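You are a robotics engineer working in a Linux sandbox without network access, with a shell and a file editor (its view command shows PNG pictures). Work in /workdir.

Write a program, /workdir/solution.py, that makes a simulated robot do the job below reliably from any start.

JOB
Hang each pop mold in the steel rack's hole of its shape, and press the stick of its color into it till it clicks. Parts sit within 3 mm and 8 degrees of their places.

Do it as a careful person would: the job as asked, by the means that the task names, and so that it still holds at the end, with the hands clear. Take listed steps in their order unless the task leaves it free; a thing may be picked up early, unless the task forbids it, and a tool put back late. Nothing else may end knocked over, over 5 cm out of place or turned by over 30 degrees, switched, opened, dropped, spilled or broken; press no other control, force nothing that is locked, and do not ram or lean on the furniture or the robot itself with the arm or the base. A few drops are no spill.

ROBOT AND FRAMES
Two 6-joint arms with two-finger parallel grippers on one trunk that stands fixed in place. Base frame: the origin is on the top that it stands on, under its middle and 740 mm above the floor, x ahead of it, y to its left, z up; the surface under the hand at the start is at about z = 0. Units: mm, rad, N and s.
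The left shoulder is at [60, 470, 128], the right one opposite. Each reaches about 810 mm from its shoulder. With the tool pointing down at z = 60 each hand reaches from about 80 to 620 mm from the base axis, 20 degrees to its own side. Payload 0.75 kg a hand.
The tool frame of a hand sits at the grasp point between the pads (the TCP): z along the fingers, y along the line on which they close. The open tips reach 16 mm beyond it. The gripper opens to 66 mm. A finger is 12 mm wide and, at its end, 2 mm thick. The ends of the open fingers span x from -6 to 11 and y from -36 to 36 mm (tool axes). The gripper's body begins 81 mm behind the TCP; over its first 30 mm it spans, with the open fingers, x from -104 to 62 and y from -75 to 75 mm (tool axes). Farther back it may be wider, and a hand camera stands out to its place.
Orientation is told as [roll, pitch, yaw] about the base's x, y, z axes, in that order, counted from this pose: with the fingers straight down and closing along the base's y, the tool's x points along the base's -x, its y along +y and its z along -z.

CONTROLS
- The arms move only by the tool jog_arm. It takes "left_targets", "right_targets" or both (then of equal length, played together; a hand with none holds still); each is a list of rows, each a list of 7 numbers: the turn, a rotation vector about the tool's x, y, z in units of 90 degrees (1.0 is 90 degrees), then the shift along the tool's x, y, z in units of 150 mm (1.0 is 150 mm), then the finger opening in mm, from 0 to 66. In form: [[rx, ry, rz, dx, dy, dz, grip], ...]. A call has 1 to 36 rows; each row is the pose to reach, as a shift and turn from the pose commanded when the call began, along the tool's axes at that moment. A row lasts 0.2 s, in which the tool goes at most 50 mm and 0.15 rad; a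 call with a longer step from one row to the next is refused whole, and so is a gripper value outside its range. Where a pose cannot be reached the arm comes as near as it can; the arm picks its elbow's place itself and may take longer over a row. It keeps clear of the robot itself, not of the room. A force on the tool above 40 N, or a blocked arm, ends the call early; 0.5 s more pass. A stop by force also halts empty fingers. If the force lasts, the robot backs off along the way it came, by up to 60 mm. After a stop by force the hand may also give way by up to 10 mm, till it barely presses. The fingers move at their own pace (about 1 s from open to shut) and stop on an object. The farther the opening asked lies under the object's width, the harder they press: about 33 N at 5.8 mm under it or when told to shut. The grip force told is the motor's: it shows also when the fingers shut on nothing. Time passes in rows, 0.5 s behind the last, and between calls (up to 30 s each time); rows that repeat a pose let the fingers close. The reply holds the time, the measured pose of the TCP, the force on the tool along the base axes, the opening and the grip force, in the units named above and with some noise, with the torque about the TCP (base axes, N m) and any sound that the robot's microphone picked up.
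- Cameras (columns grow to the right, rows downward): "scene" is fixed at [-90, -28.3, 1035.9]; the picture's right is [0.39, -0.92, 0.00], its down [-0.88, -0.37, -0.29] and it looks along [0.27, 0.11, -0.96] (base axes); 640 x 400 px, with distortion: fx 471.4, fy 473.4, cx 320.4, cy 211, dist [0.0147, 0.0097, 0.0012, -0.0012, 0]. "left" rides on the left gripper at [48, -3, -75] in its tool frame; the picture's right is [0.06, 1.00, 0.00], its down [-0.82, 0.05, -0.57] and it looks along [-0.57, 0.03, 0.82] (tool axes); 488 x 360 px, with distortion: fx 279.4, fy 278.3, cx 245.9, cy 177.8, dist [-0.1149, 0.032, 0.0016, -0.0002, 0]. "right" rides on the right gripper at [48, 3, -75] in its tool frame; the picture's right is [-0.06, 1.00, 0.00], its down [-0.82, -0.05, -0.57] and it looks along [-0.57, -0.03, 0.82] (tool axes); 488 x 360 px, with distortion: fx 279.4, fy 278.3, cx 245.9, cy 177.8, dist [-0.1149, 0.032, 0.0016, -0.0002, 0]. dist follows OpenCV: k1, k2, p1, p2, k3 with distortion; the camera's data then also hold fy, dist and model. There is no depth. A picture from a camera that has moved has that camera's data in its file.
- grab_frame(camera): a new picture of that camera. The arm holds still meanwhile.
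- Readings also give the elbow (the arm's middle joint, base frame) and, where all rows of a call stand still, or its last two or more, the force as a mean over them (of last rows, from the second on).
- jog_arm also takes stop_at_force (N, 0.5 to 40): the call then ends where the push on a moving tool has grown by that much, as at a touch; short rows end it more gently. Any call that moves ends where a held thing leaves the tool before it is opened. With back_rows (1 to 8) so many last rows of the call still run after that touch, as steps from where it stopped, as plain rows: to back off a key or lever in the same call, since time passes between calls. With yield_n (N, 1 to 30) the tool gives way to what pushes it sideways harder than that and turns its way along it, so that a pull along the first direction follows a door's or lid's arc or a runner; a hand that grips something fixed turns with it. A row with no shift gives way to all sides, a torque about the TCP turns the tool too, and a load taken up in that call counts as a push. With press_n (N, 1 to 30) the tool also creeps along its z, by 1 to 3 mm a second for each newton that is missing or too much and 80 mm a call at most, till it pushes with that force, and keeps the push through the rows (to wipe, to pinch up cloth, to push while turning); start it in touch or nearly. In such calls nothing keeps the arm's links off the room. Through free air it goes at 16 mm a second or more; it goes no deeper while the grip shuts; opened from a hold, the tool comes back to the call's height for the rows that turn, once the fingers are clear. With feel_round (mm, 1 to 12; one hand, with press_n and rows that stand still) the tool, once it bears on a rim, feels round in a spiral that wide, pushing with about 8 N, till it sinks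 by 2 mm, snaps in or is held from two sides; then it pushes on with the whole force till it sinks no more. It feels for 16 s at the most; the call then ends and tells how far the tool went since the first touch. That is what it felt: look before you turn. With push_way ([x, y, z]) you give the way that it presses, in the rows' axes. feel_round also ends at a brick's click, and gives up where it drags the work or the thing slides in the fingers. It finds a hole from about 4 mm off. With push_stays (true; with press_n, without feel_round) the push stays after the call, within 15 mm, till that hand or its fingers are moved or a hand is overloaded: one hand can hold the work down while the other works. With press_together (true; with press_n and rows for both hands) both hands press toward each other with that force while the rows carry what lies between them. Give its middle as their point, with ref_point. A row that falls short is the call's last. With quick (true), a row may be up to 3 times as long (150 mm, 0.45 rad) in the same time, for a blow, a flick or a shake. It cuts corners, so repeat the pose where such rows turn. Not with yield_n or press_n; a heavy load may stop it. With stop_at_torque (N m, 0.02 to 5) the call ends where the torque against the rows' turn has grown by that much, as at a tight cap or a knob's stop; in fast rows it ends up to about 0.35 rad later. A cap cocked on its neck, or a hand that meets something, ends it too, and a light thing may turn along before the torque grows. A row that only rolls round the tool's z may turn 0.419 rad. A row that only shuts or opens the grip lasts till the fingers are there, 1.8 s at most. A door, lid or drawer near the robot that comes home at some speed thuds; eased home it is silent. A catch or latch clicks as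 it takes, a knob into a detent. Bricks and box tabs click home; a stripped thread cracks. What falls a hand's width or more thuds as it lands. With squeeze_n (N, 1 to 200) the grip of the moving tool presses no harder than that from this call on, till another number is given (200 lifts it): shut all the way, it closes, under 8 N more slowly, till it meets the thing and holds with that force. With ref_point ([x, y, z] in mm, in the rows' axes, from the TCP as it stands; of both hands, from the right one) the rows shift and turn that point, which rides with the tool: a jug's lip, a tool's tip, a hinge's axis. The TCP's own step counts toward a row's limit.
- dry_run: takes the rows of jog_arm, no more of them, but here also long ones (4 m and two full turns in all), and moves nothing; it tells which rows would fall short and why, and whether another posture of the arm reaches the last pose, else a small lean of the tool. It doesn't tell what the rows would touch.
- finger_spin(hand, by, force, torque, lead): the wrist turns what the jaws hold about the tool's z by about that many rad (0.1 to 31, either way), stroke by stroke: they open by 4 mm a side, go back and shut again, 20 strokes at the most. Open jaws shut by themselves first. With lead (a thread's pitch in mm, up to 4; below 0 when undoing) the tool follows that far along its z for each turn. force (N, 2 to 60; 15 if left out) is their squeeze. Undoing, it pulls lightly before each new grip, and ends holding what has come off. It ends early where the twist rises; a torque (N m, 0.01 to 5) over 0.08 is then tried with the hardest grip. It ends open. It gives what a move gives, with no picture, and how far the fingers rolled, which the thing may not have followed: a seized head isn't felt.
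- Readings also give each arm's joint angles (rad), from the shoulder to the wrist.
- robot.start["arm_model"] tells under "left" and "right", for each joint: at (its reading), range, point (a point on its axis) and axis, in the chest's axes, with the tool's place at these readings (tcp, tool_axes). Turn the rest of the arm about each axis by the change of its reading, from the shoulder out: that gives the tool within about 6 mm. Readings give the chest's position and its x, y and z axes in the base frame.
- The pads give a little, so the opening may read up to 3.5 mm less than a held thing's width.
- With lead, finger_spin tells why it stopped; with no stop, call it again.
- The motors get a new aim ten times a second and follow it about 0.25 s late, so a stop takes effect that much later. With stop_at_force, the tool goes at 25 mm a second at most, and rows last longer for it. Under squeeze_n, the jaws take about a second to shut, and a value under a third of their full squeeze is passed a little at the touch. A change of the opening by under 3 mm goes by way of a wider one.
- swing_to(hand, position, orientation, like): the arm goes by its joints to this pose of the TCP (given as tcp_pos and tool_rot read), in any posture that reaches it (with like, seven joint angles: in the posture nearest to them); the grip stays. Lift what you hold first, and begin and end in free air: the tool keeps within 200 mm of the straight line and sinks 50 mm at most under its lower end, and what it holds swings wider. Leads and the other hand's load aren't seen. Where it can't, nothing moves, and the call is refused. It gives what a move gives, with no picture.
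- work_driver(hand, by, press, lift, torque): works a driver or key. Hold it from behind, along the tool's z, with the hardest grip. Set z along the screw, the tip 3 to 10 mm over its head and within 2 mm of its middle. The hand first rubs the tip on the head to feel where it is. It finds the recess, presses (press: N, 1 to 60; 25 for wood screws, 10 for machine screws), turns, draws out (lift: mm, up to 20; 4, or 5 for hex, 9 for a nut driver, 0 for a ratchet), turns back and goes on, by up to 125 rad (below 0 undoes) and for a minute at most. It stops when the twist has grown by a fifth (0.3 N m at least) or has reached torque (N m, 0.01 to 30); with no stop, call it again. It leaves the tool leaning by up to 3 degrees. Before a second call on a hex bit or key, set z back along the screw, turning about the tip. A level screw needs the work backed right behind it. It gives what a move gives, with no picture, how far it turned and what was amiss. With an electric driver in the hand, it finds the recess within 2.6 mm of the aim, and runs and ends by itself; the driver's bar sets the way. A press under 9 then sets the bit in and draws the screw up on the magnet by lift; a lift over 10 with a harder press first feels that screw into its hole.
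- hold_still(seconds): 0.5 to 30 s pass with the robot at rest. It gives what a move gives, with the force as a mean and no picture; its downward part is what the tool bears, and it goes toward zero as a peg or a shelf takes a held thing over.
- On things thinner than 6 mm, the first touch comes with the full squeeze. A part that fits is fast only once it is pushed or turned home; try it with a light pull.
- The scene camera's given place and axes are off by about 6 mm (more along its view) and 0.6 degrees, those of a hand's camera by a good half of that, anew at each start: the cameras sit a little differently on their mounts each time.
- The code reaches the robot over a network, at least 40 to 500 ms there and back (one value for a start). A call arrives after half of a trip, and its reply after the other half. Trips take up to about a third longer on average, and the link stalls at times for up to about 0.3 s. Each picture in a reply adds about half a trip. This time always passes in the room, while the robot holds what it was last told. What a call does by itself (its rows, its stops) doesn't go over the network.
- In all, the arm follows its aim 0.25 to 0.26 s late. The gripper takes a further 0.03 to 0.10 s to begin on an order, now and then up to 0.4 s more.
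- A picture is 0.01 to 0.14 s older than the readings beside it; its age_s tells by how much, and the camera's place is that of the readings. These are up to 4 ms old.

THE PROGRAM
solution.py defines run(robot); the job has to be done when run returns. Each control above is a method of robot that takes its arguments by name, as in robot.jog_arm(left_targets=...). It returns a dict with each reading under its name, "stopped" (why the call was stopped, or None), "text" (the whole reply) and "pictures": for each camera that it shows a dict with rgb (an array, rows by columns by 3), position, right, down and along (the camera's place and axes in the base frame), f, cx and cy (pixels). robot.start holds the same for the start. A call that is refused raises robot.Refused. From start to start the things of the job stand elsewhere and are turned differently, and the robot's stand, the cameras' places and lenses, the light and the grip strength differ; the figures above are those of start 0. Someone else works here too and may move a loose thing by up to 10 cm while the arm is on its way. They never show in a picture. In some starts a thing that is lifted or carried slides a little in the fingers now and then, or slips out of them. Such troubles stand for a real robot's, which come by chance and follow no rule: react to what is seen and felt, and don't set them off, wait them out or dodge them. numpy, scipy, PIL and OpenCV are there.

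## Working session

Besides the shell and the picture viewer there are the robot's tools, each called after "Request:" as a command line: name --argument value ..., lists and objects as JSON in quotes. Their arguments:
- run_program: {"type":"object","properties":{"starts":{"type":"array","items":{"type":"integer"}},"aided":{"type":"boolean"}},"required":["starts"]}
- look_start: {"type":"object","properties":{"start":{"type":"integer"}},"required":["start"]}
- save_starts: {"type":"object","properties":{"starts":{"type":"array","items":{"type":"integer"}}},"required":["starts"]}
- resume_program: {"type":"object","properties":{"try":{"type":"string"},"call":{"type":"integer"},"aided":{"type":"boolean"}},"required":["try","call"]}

Start 0 reads:
time: 0.0
left_tcp_pos: [280.6, 216.7, 317.2]
left_tool_rot: [0.014, 0.012, -0.002]
left_contact_force: [-0.9, 0.1, -1.0]
left_ft_torque: [0.01, 0.01, 0.01]
left_finger_gap: 66.1
left_grasp_force: 0.1
left_joint angles: [0.855, -0.023, 0.0, 1.297, 0.002, 1.885, 0.852]
left_elbow: [93.5, 431.1, 427.6]
right_tcp_pos: [347.5, -51.1, 228.3]
right_tool_rot: [-0.019, 0.014, 0.01]
right_contact_force: [-0.7, -0.3, -1.2]
right_ft_torque: [0.0, -0.02, -0.03]
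right_finger_gap: 66.1
right_grasp_force: 0.1
right_joint angles: [0.969, 0.649, 0.0, 0.593, 0.002, 1.923, 0.958]
right_elbow: [188.5, -280.0, 330.4]
chest position: [0.1, 0.0, 127.9]
chest axes: [[1.0, 0.0004, 0.0], [-0.0004, 1.0, 0.0], [0.0, 0.0, 1.0]]
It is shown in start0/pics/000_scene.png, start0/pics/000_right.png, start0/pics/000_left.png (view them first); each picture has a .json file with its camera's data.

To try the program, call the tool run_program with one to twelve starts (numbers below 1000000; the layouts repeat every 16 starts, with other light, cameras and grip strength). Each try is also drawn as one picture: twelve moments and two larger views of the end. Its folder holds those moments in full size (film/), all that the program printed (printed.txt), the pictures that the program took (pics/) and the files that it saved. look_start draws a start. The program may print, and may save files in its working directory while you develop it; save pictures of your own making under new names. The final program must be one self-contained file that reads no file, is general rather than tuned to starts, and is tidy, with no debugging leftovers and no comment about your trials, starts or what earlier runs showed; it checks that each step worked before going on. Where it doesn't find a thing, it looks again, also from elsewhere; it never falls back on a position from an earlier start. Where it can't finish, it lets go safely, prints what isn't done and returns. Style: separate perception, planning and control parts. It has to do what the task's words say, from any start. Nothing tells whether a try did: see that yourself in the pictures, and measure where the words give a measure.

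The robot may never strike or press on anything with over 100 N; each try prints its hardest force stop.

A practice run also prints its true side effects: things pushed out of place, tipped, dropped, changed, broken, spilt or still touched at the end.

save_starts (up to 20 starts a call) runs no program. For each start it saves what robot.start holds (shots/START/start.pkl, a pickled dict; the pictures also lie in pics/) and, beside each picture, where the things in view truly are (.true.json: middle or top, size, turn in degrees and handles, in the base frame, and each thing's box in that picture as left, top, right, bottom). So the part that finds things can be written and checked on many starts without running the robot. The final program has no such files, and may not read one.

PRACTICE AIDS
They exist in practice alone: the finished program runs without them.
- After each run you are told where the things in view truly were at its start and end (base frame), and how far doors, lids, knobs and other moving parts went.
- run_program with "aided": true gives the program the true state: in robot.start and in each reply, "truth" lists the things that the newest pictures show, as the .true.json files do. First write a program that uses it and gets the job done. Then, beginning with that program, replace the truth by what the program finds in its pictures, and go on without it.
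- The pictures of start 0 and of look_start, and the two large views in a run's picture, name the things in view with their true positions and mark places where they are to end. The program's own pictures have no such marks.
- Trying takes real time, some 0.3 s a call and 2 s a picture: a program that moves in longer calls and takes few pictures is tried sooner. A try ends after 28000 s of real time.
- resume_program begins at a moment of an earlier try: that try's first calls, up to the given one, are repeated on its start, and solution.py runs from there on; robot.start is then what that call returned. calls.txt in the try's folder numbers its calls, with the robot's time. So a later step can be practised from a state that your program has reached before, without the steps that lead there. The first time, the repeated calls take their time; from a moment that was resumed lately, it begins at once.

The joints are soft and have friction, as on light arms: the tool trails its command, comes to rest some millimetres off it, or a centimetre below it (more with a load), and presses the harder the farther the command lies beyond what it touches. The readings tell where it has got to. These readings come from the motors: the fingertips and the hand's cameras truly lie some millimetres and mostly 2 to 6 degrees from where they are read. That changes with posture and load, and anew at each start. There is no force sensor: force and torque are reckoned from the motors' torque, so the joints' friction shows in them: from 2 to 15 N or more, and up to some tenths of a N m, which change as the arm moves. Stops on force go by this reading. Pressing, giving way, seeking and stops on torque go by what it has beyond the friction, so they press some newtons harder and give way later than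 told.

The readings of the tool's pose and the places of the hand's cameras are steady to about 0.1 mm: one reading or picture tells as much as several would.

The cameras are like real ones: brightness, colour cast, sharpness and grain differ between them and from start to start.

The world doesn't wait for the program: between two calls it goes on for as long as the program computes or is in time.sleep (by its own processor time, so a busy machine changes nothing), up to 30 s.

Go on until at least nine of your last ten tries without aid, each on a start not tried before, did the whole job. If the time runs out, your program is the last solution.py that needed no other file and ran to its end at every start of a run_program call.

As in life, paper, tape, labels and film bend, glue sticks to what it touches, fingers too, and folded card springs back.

```bash
cd /workdir; ls -laR . | head -50; for f in start0/pics/*.json; do echo $f; cat $f; echo; done; nproc; free -g; python3 -V; pip list 2>/dev/null
```

```text
.:
total 16
drwxr-xr-x  4 agent agent 4096 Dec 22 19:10 .
drwxr-xr-x 22 root  root  4096 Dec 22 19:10 ..
drwxr-xr-x  2 agent agent 4096 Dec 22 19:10 pics
drwxr-xr-x  3 agent agent 4096 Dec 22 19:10 start0

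./pics:
total 8
drwxr-xr-x 2 agent agent 4096 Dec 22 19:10 .
drwxr-xr-x 4 agent agent 4096 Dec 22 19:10 ..

./start0:
total 12
drwxr-xr-x 3 agent agent 4096 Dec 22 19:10 .
drwxr-xr-x 4 agent agent 4096 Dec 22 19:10 ..
drwxr-xr-x 2 agent agent 4096 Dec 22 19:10 pics

./start0/pics:
total 804
drwxr-xr-x 2 agent agent   4096 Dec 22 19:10 .
drwxr-xr-x 3 agent agent   4096 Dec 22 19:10 ..
-rw-r--r-- 1 agent agent    272 Jan  1  1970 000_left.json
-rw-r--r-- 1 agent agent 232585 Jan  1  1970 000_left.png
-rw-r--r-- 1 agent agent    274 Jan  1  1970 000_right.json
-rw-r--r-- 1 agent agent 222366 Jan  1  1970 000_right.png
-rw-r--r-- 1 agent agent    273 Jan  1  1970 000_scene.json
-rw-r--r-- 1 agent agent 343289 Jan  1  1970 000_scene.png
start0/pics/000_left.json
{"position": [232.7, 213.1, 392.8], "right": [-0.0579, 0.9982, 0.0158], "down": [0.8243, 0.0389, 0.5649], "along": [0.5633, 0.0457, -0.825], "f": 279.4, "cx": 245.9, "cy": 177.8, "fy": 278.3, "dist": [-0.1149, 0.032, 0.0016, -0.0002, 0], "model": "radial", "age_s": 0.032}
start0/pics/000_right.json
{"position": [300.9, -46.6, 303.7], "right": [0.0486, 0.9987, -0.0175], "down": [0.8256, -0.0302, 0.5634], "along": [0.5622, -0.0417, -0.826], "f": 279.4, "cx": 245.9, "cy": 177.8, "fy": 278.3, "dist": [-0.1149, 0.032, 0.0016, -0.0002, 0], "model": "radial", "age_s": 0.037}
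start0/pics/000_scene.json
{"position": [-90.0, -28.3, 1035.9], "right": [0.3862, -0.9224, 0.0], "down": [-0.8825, -0.3694, -0.291], "along": [0.2684, 0.1124, -0.9567], "f": 471.4, "cx": 320.4, "cy": 211.0, "fy": 473.4, "dist": [0.0147, 0.0097, 0.0012, -0.0012, 0], "model": "radial", "age_s": 0.023}
2
               total        used        free      shared  buff/cache   available
Mem:               3           0           3           0           0           3
Swap:              0           0           0
Python 3.13.15
```

View /workdir/start0/pics/000_scene.png

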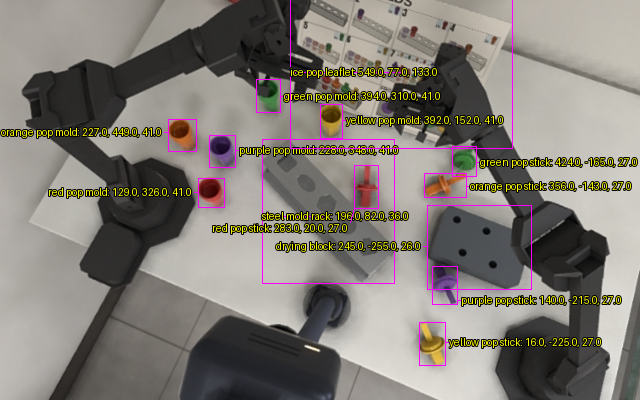

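View /workdir/start0/pics/000_right.png

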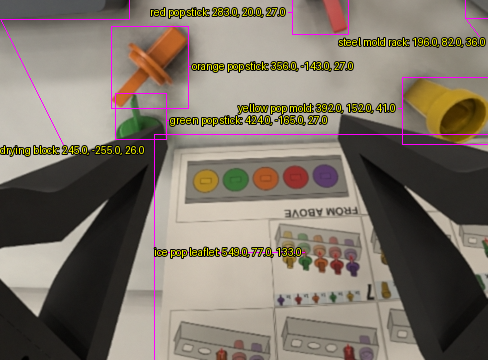

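View /workdir/start0/pics/000_left.png

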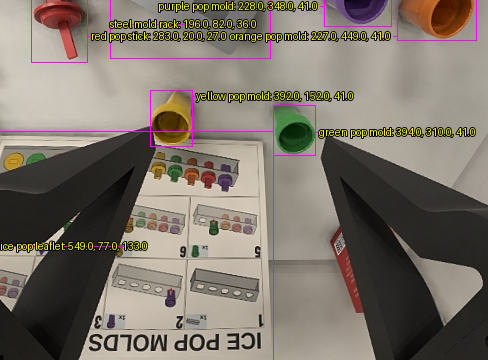

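Request:
save_starts --starts '[0,1,2,3,4,5,6,7,8,9,10,11,12,13,14,15]'

```text
shots/0: start.pkl, pics/000_scene.true.json, pics/000_right.true.json, pics/000_left.true.json
shots/1: start.pkl, pics/000_scene.true.json, pics/000_right.true.json, pics/000_left.true.json
shots/2: start.pkl, pics/000_scene.true.json, pics/000_right.true.json, pics/000_left.true.json
shots/3: start.pkl, pics/000_scene.true.json, pics/000_right.true.json, pics/000_left.true.json
shots/4: start.pkl, pics/000_scene.true.json, pics/000_right.true.json, pics/000_left.true.json
shots/5: start.pkl, pics/000_scene.true.json, pics/000_right.true.json, pics/000_left.true.json
shots/6: start.pkl, pics/000_scene.true.json, pics/000_right.true.json, pics/000_left.true.json
shots/7: start.pkl, pics/000_scene.true.json, pics/000_right.true.json, pics/000_left.true.json
shots/8: start.pkl, pics/000_scene.true.json, pics/000_right.true.json, pics/000_left.true.json
shots/9: start.pkl, pics/000_scene.true.json, pics/000_right.true.json, pics/000_left.true.json
shots/10: start.pkl, pics/000_scene.true.json, pics/000_right.true.json, pics/000_left.true.json
shots/11: start.pkl, pics/000_scene.true.json, pics/000_right.true.json, pics/000_left.true.json
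shots/12: start.pkl, pics/000_scene.true.json, pics/000_right.true.json, pics/000_left.true.json
shots/13: start.pkl, pics/000_scene.true.json, pics/000_right.true.json, pics/000_left.true.json
shots/14: start.pkl, pics/000_scene.true.json, pics/000_right.true.json, pics/000_left.true.json
shots/15: start.pkl, pics/000_scene.true.json, pics/000_right.true.json, pics/000_left.true.json
```

```bash
cd /workdir; python3 -c "
import numpy, scipy, cv2, PIL
print(numpy.__version__, scipy.__version__, cv2.__version__, PIL.__version__)
"; python3 -c "import matplotlib" ; ls -R shots | head -40
```

```text
2.3.5 1.16.1 4.12.0 12.3.0
shots:
0
1
10
11
12
13
14
15
2
3
4
5
6
7
8
9

shots/0:
pics
start.pkl

shots/0/pics:
000_left.json
000_left.png
000_left.true.json
000_right.json
000_right.png
000_right.true.json
000_scene.json
000_scene.png
000_scene.true.json

shots/1:
pics
start.pkl

shots/1/pics:
000_left.json
000_left.pngTraceback (most recent call last):
  File "<string>", line 1, in <module>
    import matplotlib
ModuleNotFoundError: No module named 'matplotlib'
```

```bash
cd /workdir; cat shots/0/pics/000_scene.true.json; echo; python3 -c "
import pickle
d=pickle.load(open('shots/0/start.pkl','rb'))
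for k,v in d.items():
    if k=='pictures':
        for c,p in v.items(): print(c,{a:(b if a!='rgb' else b.shape) for a,b in p.items()})
    else: print(k,':',v)
"
```

```text
{"time_s": 0.0, "things": [{"name": "steel mold rack", "centre": [196.0, 82.0, 36.0], "size": [340.0, 100.0, 72.0], "yaw": 65.0, "tilt": 0, "foot_top_z": [0.0, 72.0], "box": [262, 139, 394, 283]}, {"name": "red pop mold", "centre": [129.0, 326.0, 41.0], "size": [50.0, 50.0, 82.0], "yaw": -3.0, "tilt": 0, "foot_top_z": [0.0, 82.0], "box": [198, 178, 224, 207]}, {"name": "yellow pop mold", "centre": [392.0, 152.0, 41.0], "size": [50.0, 50.0, 82.0], "yaw": 146.0, "tilt": 0, "foot_top_z": [0.0, 82.0], "box": [320, 104, 342, 138]}, {"name": "green pop mold", "centre": [394.0, 310.0, 41.0], "size": [50.0, 50.0, 82.0], "yaw": -98.0, "tilt": 0, "foot_top_z": [0.0, 82.0], "box": [256, 79, 280, 112]}, {"name": "purple pop mold", "centre": [228.0, 348.0, 41.0], "size": [50.0, 50.0, 82.0], "yaw": -17.0, "tilt": 0, "foot_top_z": [0.0, 82.0], "box": [209, 135, 235, 167]}, {"name": "orange pop mold", "centre": [227.0, 449.0, 41.0], "size": [50.0, 50.0, 82.0], "yaw": -73.0, "tilt": 0, "foot_top_z": [0.0, 82.0], "box": [168, 119, 196, 151]}, {"name": "red pop stick", "centre": [283.0, 20.0, 27.0], "size": [54.0, 54.0, 96.0], "yaw": -70.0, "tilt": 116, "foot_top_z": [-19.0, 72.0], "box": [354, 165, 378, 208]}, {"name": "yellow pop stick", "centre": [16.0, -225.0, 27.0], "size": [54.0, 54.0, 96.0], "yaw": -41.0, "tilt": 116, "foot_top_z": [-19.0, 72.0], "box": [419, 322, 445, 365]}, {"name": "green pop stick", "centre": [424.0, -165.0, 27.0], "size": [54.0, 54.0, 96.0], "yaw": -8.0, "tilt": 111, "foot_top_z": [-15.0, 70.0], "box": [452, 146, 476, 176]}, {"name": "purple pop stick", "centre": [140.0, -215.0, 27.0], "size":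 [54.0, 54.0, 96.0], "yaw": -55.0, "tilt": 116, "foot_top_z": [-19.0, 72.0], "box": [432, 266, 457, 304]}, {"name": "orange pop stick", "centre": [356.0, -143.0, 27.0], "size": [54.0, 54.0, 96.0], "yaw": -137.0, "tilt": 116, "foot_top_z": [-20.0, 73.0], "box": [424, 173, 466, 197]}, {"name": "ice pop leaflet", "centre": [549.0, 77.0, 133.0], "size": [420.0, 193.0, 265.0], "yaw": -88.0, "tilt": 0, "foot_top_z": [0.0, 265.0], "box": [290, -2, 512, 148]}, {"name": "drying block", "centre": [245.0, -255.0, 26.0], "size": [190.0, 116.0, 52.0], "yaw": -90.0, "tilt": 0, "foot_top_z": [0.0, 52.0], "box": [427, 205, 531, 289]}]}
stopped : None
text : time: 0.0
left_tcp_pos: [280.6, 216.7, 317.2]
left_tool_rot: [0.014, 0.012, -0.002]
left_contact_force: [-0.9, 0.1, -1.0]
left_ft_torque: [0.01, 0.01, 0.01]
left_finger_gap: 66.1
left_grasp_force: 0.1
left_joint angles: [0.855, -0.023, 0.0, 1.297, 0.002, 1.885, 0.852]
left_elbow: [93.5, 431.1, 427.6]
right_tcp_pos: [347.5, -51.1, 228.3]
right_tool_rot: [-0.019, 0.014, 0.01]
right_contact_force: [-0.7, -0.3, -1.2]
right_ft_torque: [0.0, -0.02, -0.03]
right_finger_gap: 66.1
right_grasp_force: 0.1
right_joint angles: [0.969, 0.649, 0.0, 0.593, 0.002, 1.923, 0.958]
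right_elbow: [188.5, -280.0, 330.4]
chest position: [0.1, 0.0, 127.9]
chest axes: [[1.0, 0.0004, 0.0], [-0.0004, 1.0, 0.0], [0.0, 0.0, 1.0]]
time : 0.0
left_tcp_pos : [280.6, 216.7, 317.2]
left_tool_rot : [0.014, 0.012, -0.002]
left_contact_force : [-0.9, 0.1, -1.0]
left_ft_torque : [0.01, 0.01, 0.01]
left_finger_gap : 66.1
left_grasp_force : 0.1
left_joint angles : [0.855, -0.023, 0.0, 1.297, 0.002, 1.885, 0.852]
left_elbow : [93.5, 431.1, 427.6]
right_tcp_pos : [347.5, -51.1, 228.3]
right_tool_rot : [-0.019, 0.014, 0.01]
right_contact_force : [-0.7, -0.3, -1.2]
right_ft_torque : [0.0, -0.02, -0.03]
right_finger_gap : 66.1
right_grasp_force : 0.1
right_joint angles : [0.969, 0.649, 0.0, 0.593, 0.002, 1.923, 0.958]
right_elbow : [188.5, -280.0, 330.4]
chest position : [0.1, 0.0, 127.9]
chest axes : [[1.0, 0.0004, 0.0], [-0.0004, 1.0, 0.0], [0.0, 0.0, 1.0]]
scene {'position': array([ -90. ,  -28.3, 1035.9]), 'right': array([ 0.3862, -0.9224,  0.    ]), 'down': array([-0.8825, -0.3694, -0.291 ]), 'along': array([ 0.2684,  0.1124, -0.9567]), 'f': 471.4, 'cx': 320.4, 'cy': 211.0, 'fy': 473.4, 'dist': array([ 0.0147,  0.0097,  0.0012, -0.0012,  0.    ]), 'model': 'radial', 'age_s': 0.023, 'rgb': (400, 640, 3)}
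right {'position': array([300.9, -46.6, 303.7]), 'right': array([ 0.0486,  0.9987, -0.0175]), 'down': array([ 0.8256, -0.0302,  0.5634]), 'along': array([ 0.5622, -0.0417, -0.826 ]), 'f': 279.4, 'cx': 245.9, 'cy': 177.8, 'fy': 278.3, 'dist': array([-0.1149,  0.032 ,  0.0016, -0.0002,  0.    ]), 'model': 'radial', 'age_s': 0.037, 'rgb': (360, 488, 3)}
left {'position': array([232.7, 213.1, 392.8]), 'right': array([-0.0579,  0.9982,  0.0158]), 'down': array([0.8243, 0.0389, 0.5649]), 'along': array([ 0.5633,  0.0457, -0.825 ]), 'f': 279.4, 'cx': 245.9, 'cy': 177.8, 'fy': 278.3, 'dist': array([-0.1149,  0.032 ,  0.0016, -0.0002,  0.    ]), 'model': 'radial', 'age_s': 0.032, 'rgb': (360, 488, 3)}
arm_model : {'left': {'at': [0.85434, -0.02304, 0.0, 1.29748, 0.00122, 1.88583, 0.8512], 'range': [[-3.05433, 3.05433], [-1.81514, 1.22173], [0.0, 0.0], [0.03491, 3.10669], [-3.05433, 3.05433], [-1.8326, 2.19911], [-3.05433, 3.05433]], 'point': [[60.0, 470.0, -48.0], [60.0, 470.0, 0.0], [60.0, 470.0, 0.0], [94.6, 430.3, 301.3], [220.2, 286.0, 359.7], [283.0, 213.9, 388.9], [281.6, 215.3, 284.2]], 'axis': [[0.0, 0.0, -1.0], [0.7541, 0.6567, 0.0], [0.0, 0.0, 0.0], [0.7541, 0.6567, 0.0], [-0.6281, 0.7213, -0.292], [0.7544, 0.6564, -0.0012], [0.0131, -0.0133, 0.9998]], 'slides': [False, False, False, False, False, False, False], 'tcp': [280.4, 216.6, 189.2], 'tool_axes': [[-0.9999, 0.0027, 0.0124], [0.0029, 0.9999, 0.0133], [-0.0123, 0.0133, -0.9998]]}, 'right': {'at': [0.96866, 0.64874, 0.0, 0.59359, 0.00175, 1.923, 0.95853], 'range': [[-3.05433, 3.05433], [-1.81514, 1.22173], [0.0, 0.0], [0.03491, 3.10669], [-3.05433, 3.05433], [-1.8326, 2.19911], [-3.05433, 3.05433]], 'point': [[60.0, -470.0, -48.0], [60.0, -470.0, 0.0], [60.0, -470.0, 0.0], [189.5, -281.5, 203.1], [296.8, -125.5, 267.7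], [350.4, -47.5, 299.9], [348.8, -49.5, 195.2]], 'axis': [[0.0, 0.0, 1.0], [-0.8241, 0.5664, 0.0], [0.0, 0.0, 0.0], [-0.8241, 0.5664, 0.0], [0.5361, 0.78, 0.3227], [-0.8244, 0.5659, 0.0017], [-0.0148, -0.0185, -0.9997]], 'slides': [False, False, False, False, False, False, False], 'tcp': [347.5, -51.2, 100.2], 'tool_axes': [[-0.9999, -0.0097, 0.0142], [-0.01, 0.9998, -0.0184], [-0.014, -0.0185, -0.9997]]}}
```

```bash
cd /workdir; mkdir -p view; python3 -c "
import cv2, numpy as np
for g in range(4):
    ims=[cv2.imread(f'shots/{i}/pics/000_scene.png') for i in range(4*g,4*g+4)]
    for i,im in enumerate(ims): cv2.putText(im,str(4*g+i),(5,20),0,0.7,(0,0,255),2)
    cv2.imwrite(f'view/scenes{g}.png',np.vstack([np.hstack(ims[:2]),np.hstack(ims[2:])]))
"
```

```text
(no output)
```

View /workdir/view/scenes0.png

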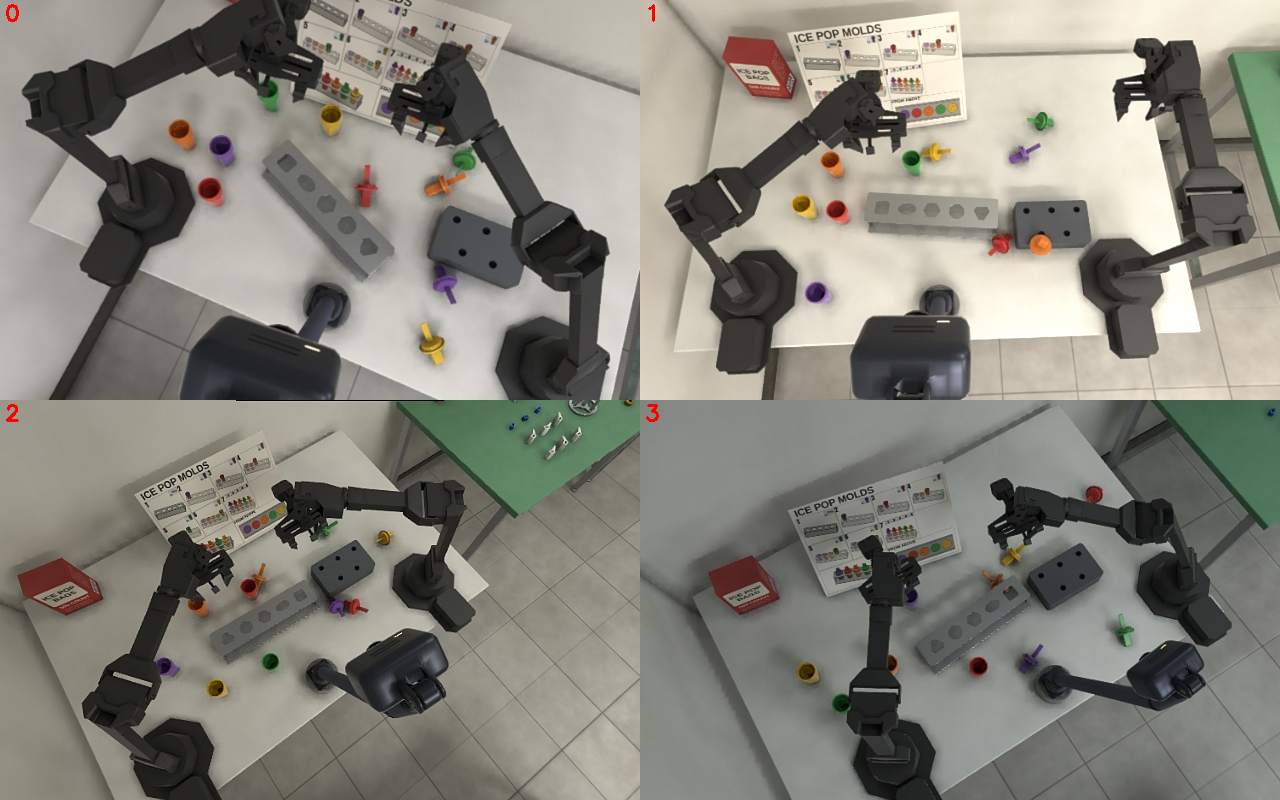

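View /workdir/view/scenes1.png

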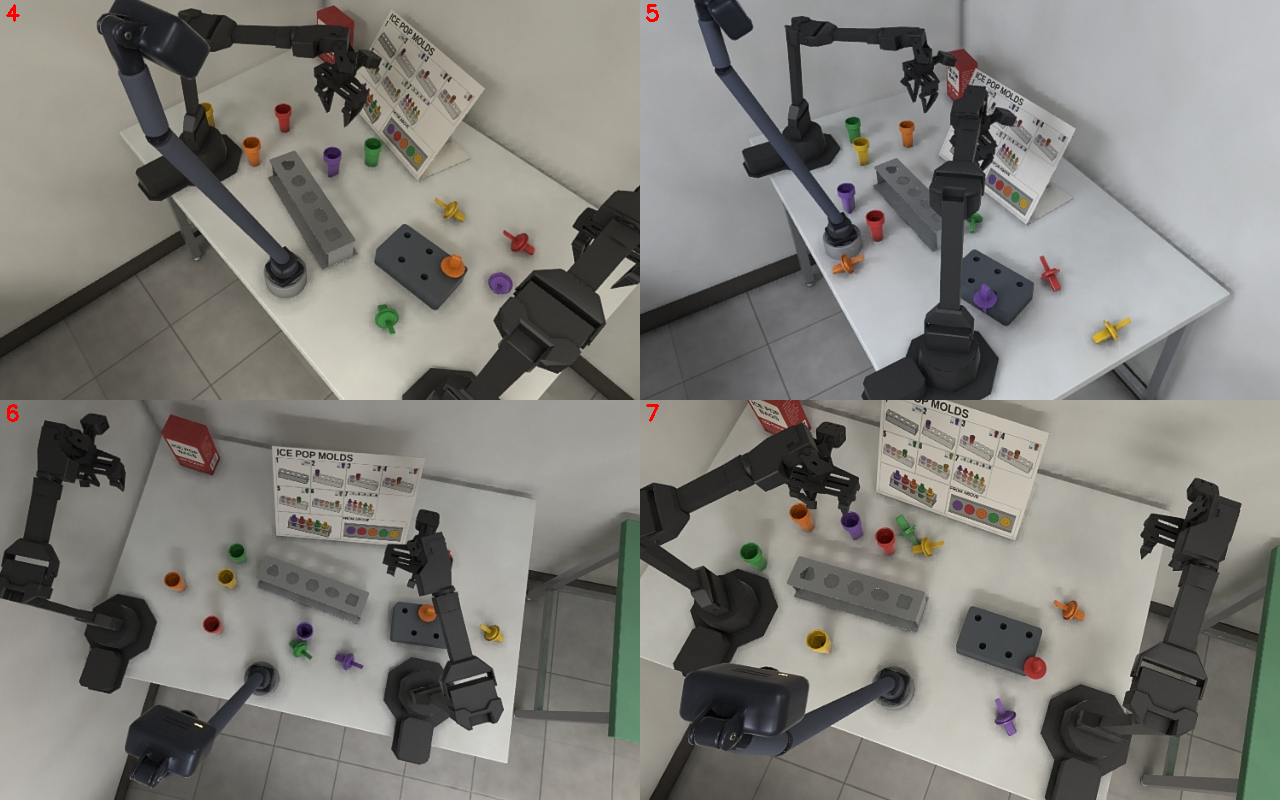

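View /workdir/view/scenes2.png

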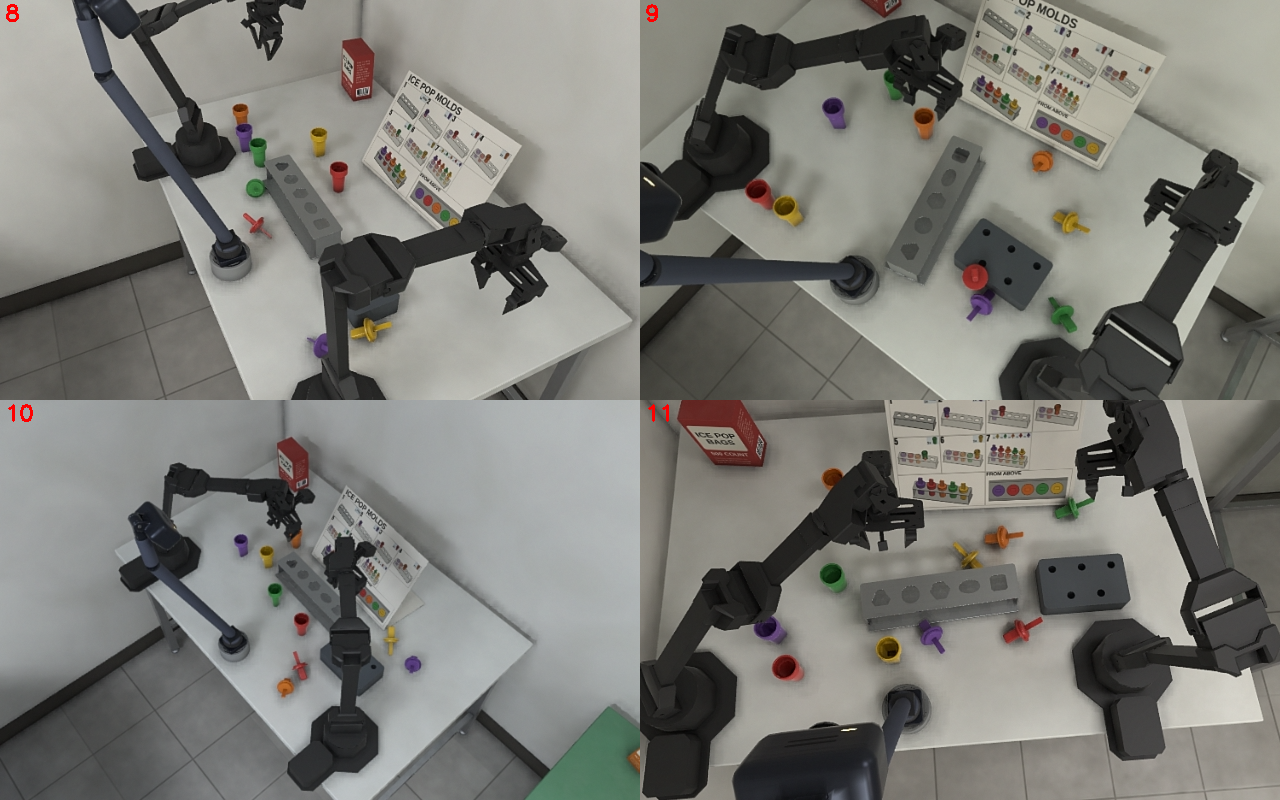

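View /workdir/view/scenes3.png

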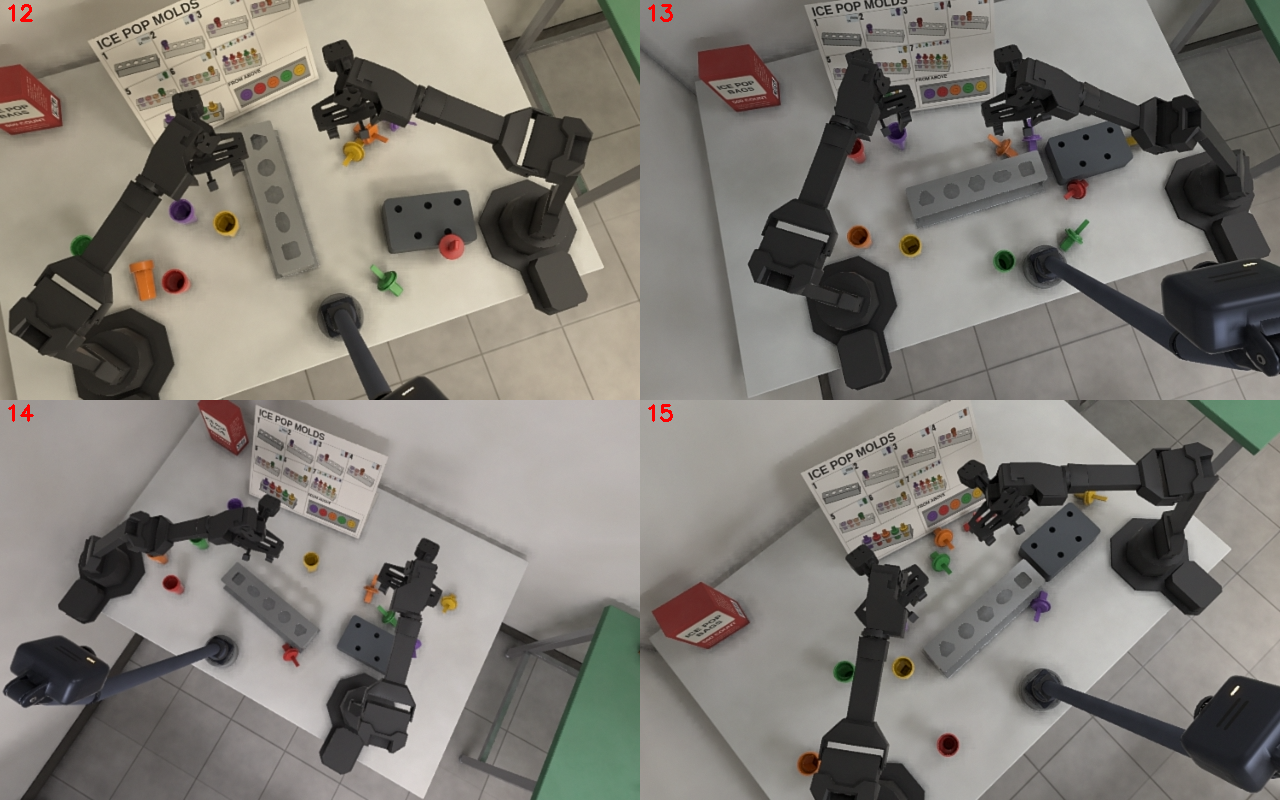

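```bash
cd /workdir; cat > lsttruth.py <<'E'
import json,sys,pickle,glob
for s in sys.argv[1:]:
    T={}
    for c in ['scene','left','right']:
        for t in json.load(open(f'shots/{s}/pics/000_{c}.true.json'))['things']: T[t['name']]=t
    d=pickle.load(open(f'shots/{s}/start.pkl','rb'))
    print('==',s,'shoulders',d['arm_model']['left']['point'][1],d['arm_model']['right']['point'][1],d['chest position'],'cam',d['pictures']['scene']['position'],d['pictures']['scene']['f'])
    for n,t in sorted(T.items(),key=lambda kv:kv[0].split()[-1]):
        ex={k:v for k,v in t.items() if k not in('name','centre','size','yaw','tilt','foot_top_z','box')}
        print(f"  {n[:16]:16s}",[int(x) for x in t['centre']],int(t['yaw']),t['tilt'], ex if ex else '', end=';')
    print()
E
python3 lsttruth.py 0 1 2 3 4 5 6 7 8 9 10 11 12 13 14 15 | sed 's/  */ /g; s/ pop / /g'
```

```text
== 0 shoulders [60.0, 470.0, 0.0] [60.0, -470.0, 0.0] [0.1, 0.0, 127.9] cam [ -90. -28.3 1035.9] 471.4
 drying block [245, -255, 26] -90 0 ; ice leaflet [549, 77, 133] -88 0 ; red mold [129, 326, 41] -3 0 ; yellow mold [392, 152, 41] 146 0 ; green mold [394, 310, 41] -98 0 ; purple mold [228, 348, 41] -17 0 ; orange mold [227, 449, 41] -73 0 ; steel mold rack [196, 82, 36] 65 0 ; red stick [283, 20, 27] -70 116 ; yellow stick [16, -225, 27] -41 116 ; green stick [424, -165, 27] -8 111 ; purple stick [140, -215, 27] -55 116 ; orange stick [356, -143, 27] -137 116 ;
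== 1 shoulders [60.0, 470.0, 0.0] [60.0, -470.0, 0.0] [-0.0, 0.1, 127.9] cam [-123.1 -31.9 1083.2] 413.4
 drying block [201, -298, 26] -90 0 ; ice leaflet [606, 131, 133] -82 0 ; red mold [242, 256, 41] 69 0 ; yellow mold [261, 345, 41] 15 0 ; green mold [379, 66, 41] 56 0 ; purple mold [36, 290, 41] 43 0 ; orange mold [382, 281, 41] 109 0 ; steel mold rack [236, 15, 36] 85 0 ; red stick [150, -159, 27] 44 116 ; yellow stick [425, 2, 27] 169 116 ; green stick [515, -302, 27] 9 116 ; purple stick [414, -248, 27] 18 116 ; orange stick [137, -258, 57] 62 2 ;
== 2 shoulders [60.0, 470.0, 0.0] [60.0, -470.0, 0.0] [0.2, 0.0, 128.0] cam [-130.1 110.4 1071.6] 344.3
 drying block [250, -266, 26] -92 0 ; ice leaflet [629, -52, 133] -91 0 ; red mold [354, 30, 41] -60 0 ; yellow mold [141, 269, 41] -103 0 ; green mold [114, 104, 41] 115 0 ; purple mold [282, 359, 41] -72 0 ; orange mold [397, 191, 41] -180 0 ; steel mold rack [244, 42, 36] -93 0 ; red stick [117, -218, 27] -67 116 ; yellow stick [262, -455, 27] -115 109 ; green stick [410, -313, 27] -16 116 ; purple stick [150, -169, 27] 81 116 ; orange stick [388, -22, 27] 32 116 ;
== 3 shoulders [60.0, 470.0, 0.0] [60.0, -470.0, 0.0] [0.1, -0.1, 128.2] cam [-112.7 374.1 1543.8] 557.3
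 drying block [245, -205, 26] -90 0 ; ice leaflet [612, 191, 133] -101 0 ; red mold [142, 159, 41] 88 0 ; yellow mold [368, 556, 41] 77 0 ; green mold [245, 515, 41] 52 0 ; purple mold [412, 218, 41] -35 0 ; orange mold [273, 361, 41] -12 0 ; steel mold rack [261, 98, 36] -85 0 ; red stick [420, -436, 27] -159 116 ; yellow stick [383, -123, 27] 5 116 ; green stick [24, -256, 27] 77 116 ; purple stick [92, 13, 27] 20 116 ; orange stick [339, -27, 27] -62 109 ;
== 4 shoulders [60.0, 470.0, 0.0] [60.0, -470.0, 0.0] [-0.2, -0.0, 128.1] cam [-281.4 -484.2 984.5] 458.7
 drying block [260, -189, 26] -84 0 ; ice leaflet [611, 193, 133] -102 0 ; red mold [318, 422, 41] 109 0 ; yellow mold [141, 580, 41] -154 0 ; green mold [420, 142, 41] 128 0 ; purple mold [310, 188, 41] -11 0 ; orange mold [165, 366, 41] 107 0 ; steel mold rack [169, 115, 36] -103 0 ; red stick [496, -302, 27] 28 116 ; yellow stick [446, -125, 27] 27 116 ; green stick [103, -237, 27] 148 116 ; purple stick [365, -344, 27] -73 116 ; orange stick [296, -252, 57] 113 0 ;
== 5 shoulders [60.0, 470.0, 0.0] [60.0, -470.0, 0.0] [-0.0, 0.0, 127.9] cam [ -278.5 -1084.5 1097.7] 557.3
 drying block [251, -338, 26] -70 0 ; bag carton [670, 490, 85] -97 0 ; ice leaflet [544, 30, 133] -83 0 ; red mold [93, -16, 41] -52 0 ; yellow mold [198, 319, 41] -101 0 ; green mold [223, 444, 41] -178 0 ; purple mold [71, 132, 41] 160 0 ; orange mold [365, 332, 41] -66 0 ; steel mold rack [235, 28, 36] -86 0 ; red stick [404, -381, 27] 175 116 ; yellow stick [420, -593, 27] -101 116 ; green stick [350, -106, 27] -129 111 ; purple stick [204, -389, 57] 99 0 ; orange stick [-19, -88, 27] 67 116 ;
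== 6 shoulders [60.0, 470.0, 0.0] [60.0, -470.0, 0.0] [-0.1, 0.0, 128.1] cam [ -34.7 -198.3 1254.5] 409.4
 drying block [262, -446, 26] -86 0 ; bag carton [670, 390, 85] -97 0 ; ice leaflet [581, -126, 133] -83 0 ; red mold [121, 174, 41] -88 0 ; yellow mold [270, 172, 41] -115 0 ; green mold [356, 161, 41] 131 0 ; purple mold [160, -97, 41] 68 0 ; orange mold [227, 326, 41] -70 0 ; steel mold rack [302, -88, 36] -99 0 ; red stick [486, -472, 27] -106 116 ; yellow stick [284, -648, 27] -13 116 ; green stick [108, -95, 27] -28 116 ; purple stick [105, -245, 27] -13 116 ; orange stick [294, -443, 57] -86 0 ;
== 7 shoulders [60.0, 470.0, 0.0] [60.0, -470.0, 0.0] [-0.1, 0.2, 128.1] cam [-117.5 -210.8 1131.6] 460.0
 drying block [195, -205, 26] -90 0 ; ice leaflet [590, 44, 133] -92 0 ; red mold [348, 154, 41] -117 0 ; yellow mold [42, 204, 41] 104 0 ; green mold [197, 461, 41] -169 0 ; purple mold [362, 257, 41] -34 0 ; orange mold [341, 393, 41] 164 0 ; steel mold rack [196, 172, 36] -88 0 ; red stick [151, -307, 56] 35 3 ; yellow stick [382, 52, 27] 22 115 ; green stick [407, 120, 23] -39 63 ; purple stick [24, -274, 27] 136 116 ; orange stick [332, -349, 27] 1 116 ;
== 8 shoulders [60.0, 470.0, 0.0] [60.0, -470.0, 0.0] [-0.2, -0.1, 127.9] cam [-192.7 -928.2 1052.5] 557.3
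 drying block [245, -205, 26] -90 0 ; red mold [371, 143, 41] -69 0 ; yellow mold [392, 317, 41] -94 0 ; green mold [209, 348, 41] 125 0 ; purple mold [198, 436, 41] -8 0 ; orange mold [226, 545, 41] 142 0 ; steel mold rack [235, 100, 36] -90 0 ; red stick [102, 81, 24] 68 67 ; yellow stick [210, -331, 27] -117 116 ; green stick [149, 221, 27] -12 116 ; purple stick [97, -318, 24] -3 66 ;
== 9 shoulders [60.0, 470.0, 0.0] [60.0, -470.0, 0.0] [0.1, 0.1, 128.0] cam [ -87.1 -329.3 1038.6] 473.9
 drying block [219, -241, 26] -90 0 ; ice leaflet [641, -85, 133] -86 0 ; red mold [25, 290, 41] 102 0 ; yellow mold [31, 213, 41] -101 0 ; green mold [443, 240, 41] 154 0 ; purple mold [288, 302, 41] -54 0 ; orange mold [394, 108, 41] -60 0 ; steel mold rack [239, -45, 36] 11 0 ; red stick [151, -213, 56] 41 4 ; yellow stick [392, -317, 27] -6 116 ; green stick [203, -404, 23] -34 63 ; purple stick [114, -254, 27] -92 116 ; orange stick [487, -177, 27] 92 116 ;
== 10 shoulders [60.0, 470.0, 0.0] [60.0, -470.0, 0.0] [0.1, -0.2, 128.1] cam [-430.8 -891.8 1602.9] 557.3
 drying block [245, -305, 26] -90 0 ; ice leaflet [538, -77, 133] -95 0 ; red mold [211, -97, 41] -33 0 ; yellow mold [308, 208, 41] 63 0 ; green mold [223, 57, 41] -141 0 ; purple mold [272, 314, 41] -4 0 ; orange mold [448, 214, 41] 134 0 ; steel mold rack [337, -18, 36] -93 0 ; red stick [112, -201, 27] -19 116 ; yellow stick [403, -329, 23] -41 63 ; green stick [277, -239, 57] -90 0 ; purple stick [389, -441, 27] -58 116 ; orange stick [27, -233, 27] -48 116 ;
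== 11 shoulders [60.0, 470.0, 0.0] [60.0, -470.0, 0.0] [0.1, 0.0, 127.9] cam [-131.5 -106.4 1070.5] 493.5
 drying block [245, -405, 26] -90 0 ; ice leaflet [563, -212, 133] -92 0 ; red mold [98, 238, 41] 64 0 ; yellow mold [119, 28, 41] 91 0 ; green mold [293, 144, 41] -53 0 ; purple mold [186, 280, 41] 81 0 ; orange mold [531, 141, 41] -157 0 ; steel mold rack [240, -87, 36] -86 0 ; red stick [151, -262, 27] -160 116 ; yellow stick [330, -157, 27] -36 110 ; green stick [440, -419, 27] 9 116 ; purple stick [150, -63, 27] -59 108 ; orange stick [376, -244, 27] -9 116 ;
== 12 shoulders [60.0, 470.0, 0.0] [60.0, -470.0, 0.0] [-0.1, -0.1, 128.0] cam [ -18.9 51.4 1170.4] 518.6
 drying block [136, -254, 26] -101 0 ; ice leaflet [617, 90, 133] -81 0 ; red mold [176, 307, 41] -46 0 ; yellow mold [263, 173, 41] 47 0 ; green mold [306, 471, 41] 125 0 ; purple mold [317, 256, 41] -93 0 ; orange mold [207, 382, 21] -96 82 ; steel mold rack [291, 55, 36] 179 0 ; red stick [65, -273, 56] -25 3 ; yellow stick [343, -146, 27] 42 116 ; green stick [44, -121, 27] -57 116 ; purple stick [386, -270, 27] 76 109 ; orange stick [373, -201, 27] -55 116 ;
== 13 shoulders [60.0, 470.0, 0.0] [60.0, -470.0, 0.0] [0.2, -0.2, 127.8] cam [ -72.8 229.4 1064.9] 430.3
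 drying block [245, -205, 26] -90 0 ; ice leaflet [594, 162, 133] -98 0 ; red mold [415, 365, 41] 69 0 ; yellow mold [135, 294, 41] -173 0 ; green mold [37, 96, 41] -176 0 ; purple mold [421, 253, 41] -22 0 ; orange mold [192, 405, 41] 127 0 ; steel mold rack [235, 100, 36] -90 0 ; red stick [159, -139, 27] -157 116 ; yellow stick [240, -361, 27] 170 116 ; green stick [52, -96, 27] 31 116 ; purple stick [327, -81, 27] 81 116 ; orange stick [324, 0, 27] 133 116 ;
== 14 shoulders [60.0, 470.0, 0.0] [60.0, -470.0, 0.0] [-0.1, -0.2, 128.1] cam [ 9.7 -338. 1235.6] 382.4
 drying block [245, -405, 26] -90 0 ; ice leaflet [633, 18, 133] -85 0 ; red mold [107, 236, 41] 143 0 ; yellow mold [387, -109, 41] 43 0 ; green mold [275, 252, 41] 122 0 ; purple mold [429, 202, 41] -4 0 ; orange mold [169, 340, 41] -20 0 ; steel mold rack [197, -64, 36] 79 0 ; red stick [96, -199, 27] 152 116 ; yellow stick [489, -564, 27] -98 116 ; green stick [357, -409, 27] 171 116 ; purple stick [310, -521, 27] -64 116 ; orange stick [413, -321, 27] -82 116 ;
== 15 shoulders [60.0, 470.0, 0.0] [60.0, -470.0, 0.0] [-0.0, 0.2, 128.0] cam [ 76.2 205. 1159.1] 450.9
 drying block [245, -305, 26] -90 0 ; ice leaflet [599, -86, 133] -103 0 ; red mold [59, 255, 41] 83 0 ; yellow mold [261, 217, 41] 102 0 ; green mold [346, 325, 41] 56 0 ; purple mold [354, 160, 41] 151 0 ; orange mold [239, 511, 41] -119 0 ; steel mold rack [227, -17, 36] -90 0 ; red stick [430, -190, 27] 154 116 ; yellow stick [282, -465, 27] 106 116 ; green stick [410, -34, 27] 82 116 ; purple stick [153, -143, 27] -154 109 ; orange stick [456, -85, 27] 80 116 ;
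```

Request:
look_start --start 12

```text
time: 0.0
left_tcp_pos: [319.5, 150.3, 229.9]
left_tool_rot: [0.016, 0.014, -0.003]
left_contact_force: [-0.2, 0.6, -0.7]
left_ft_torque: [0.02, 0.01, -0.01]
left_finger_gap: 66.1
left_grasp_force: 0.0
left_joint angles: [0.888, 0.195, 0.0, 1.312, 0.0, 1.655, 0.883]
left_elbow: [132.0, 377.2, 410.6]
right_tcp_pos: [327.9, -130.0, 229.5]
right_tool_rot: [-0.014, 0.014, 0.009]
right_contact_force: [-0.8, 0.2, -0.5]
right_ft_torque: [-0.02, -0.03, 0.03]
right_finger_gap: 66.1
right_grasp_force: 0.1
right_joint angles: [0.902, 0.272, 0.0, 1.203, 0.003, 1.688, 0.894]
right_elbow: [143.1, -363.6, 401.1]
chest position: [-0.1, -0.1, 128.0]
chest axes: [[1.0, 0.0004, 0.0], [-0.0004, 1.0, 0.0], [0.0, 0.0, 1.0]]
pictures: runs/002_start12/pics/000_scene.png, runs/002_start12/pics/000_right.png, runs/002_start12/pics/000_left.png
```

```bash
cd /workdir; python3 -c "
import cv2, numpy as np
ims=[cv2.imread(f'shots/{i}/pics/000_{c}.png') for i in [1,2,3,9,12,13] for c in ['left','right']]
cv2.imwrite('view/hands0.png',np.vstack([np.hstack(ims[4*r:4*r+4]) for r in range(3)]))
"; ls pics
```

```text
(no output)
```

View /workdir/view/hands0.png

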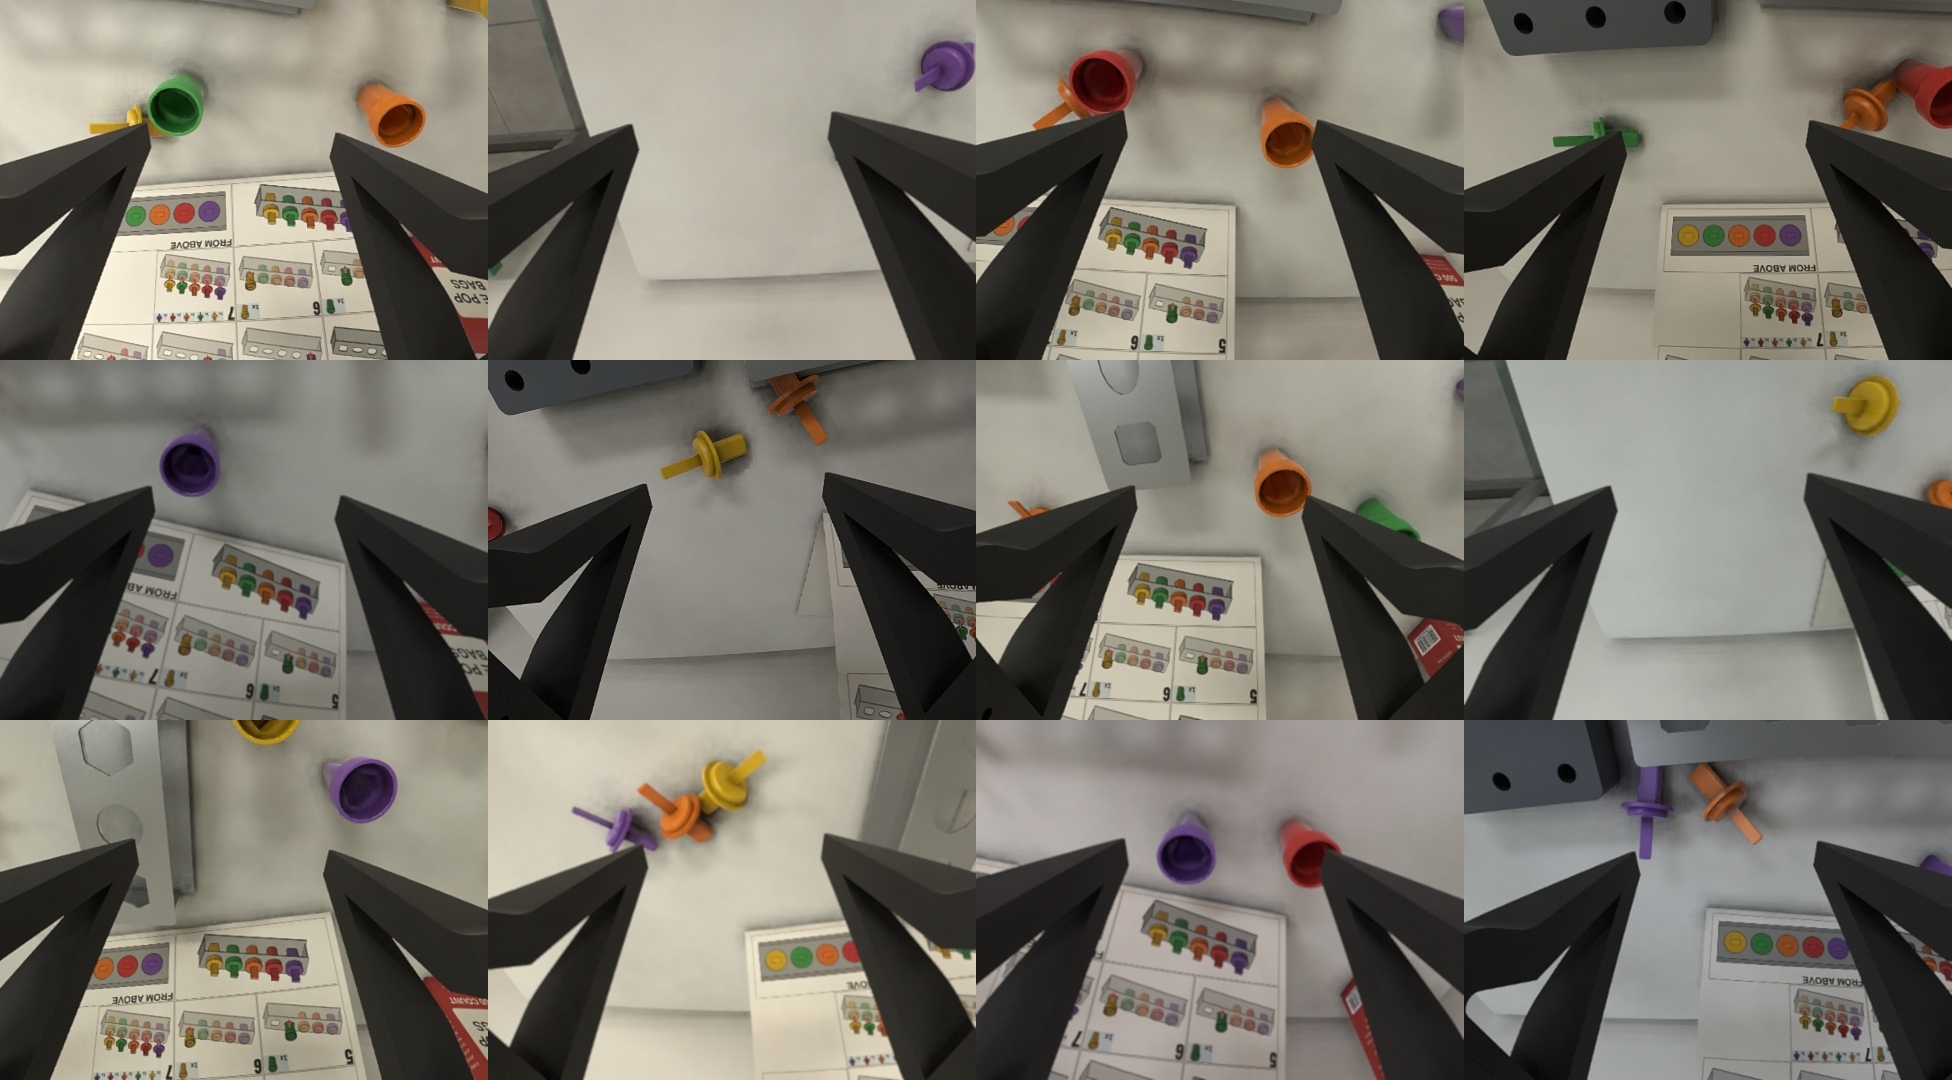

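```bash
cd /workdir; ls -R runs; python3 -c "
import cv2, numpy as np
im=cv2.imread('runs/002_start12/pics/000_scene.png')
cv2.imwrite('view/a.png',cv2.resize(im,None,fx=2.5,fy=2.5,interpolation=cv2.INTER_CUBIC))
"
```

```text
runs:
002_start12

runs/002_start12:
pics

runs/002_start12/pics:
000_left.json
000_left.png
000_right.json
000_right.png
000_scene.json
000_scene.png
```

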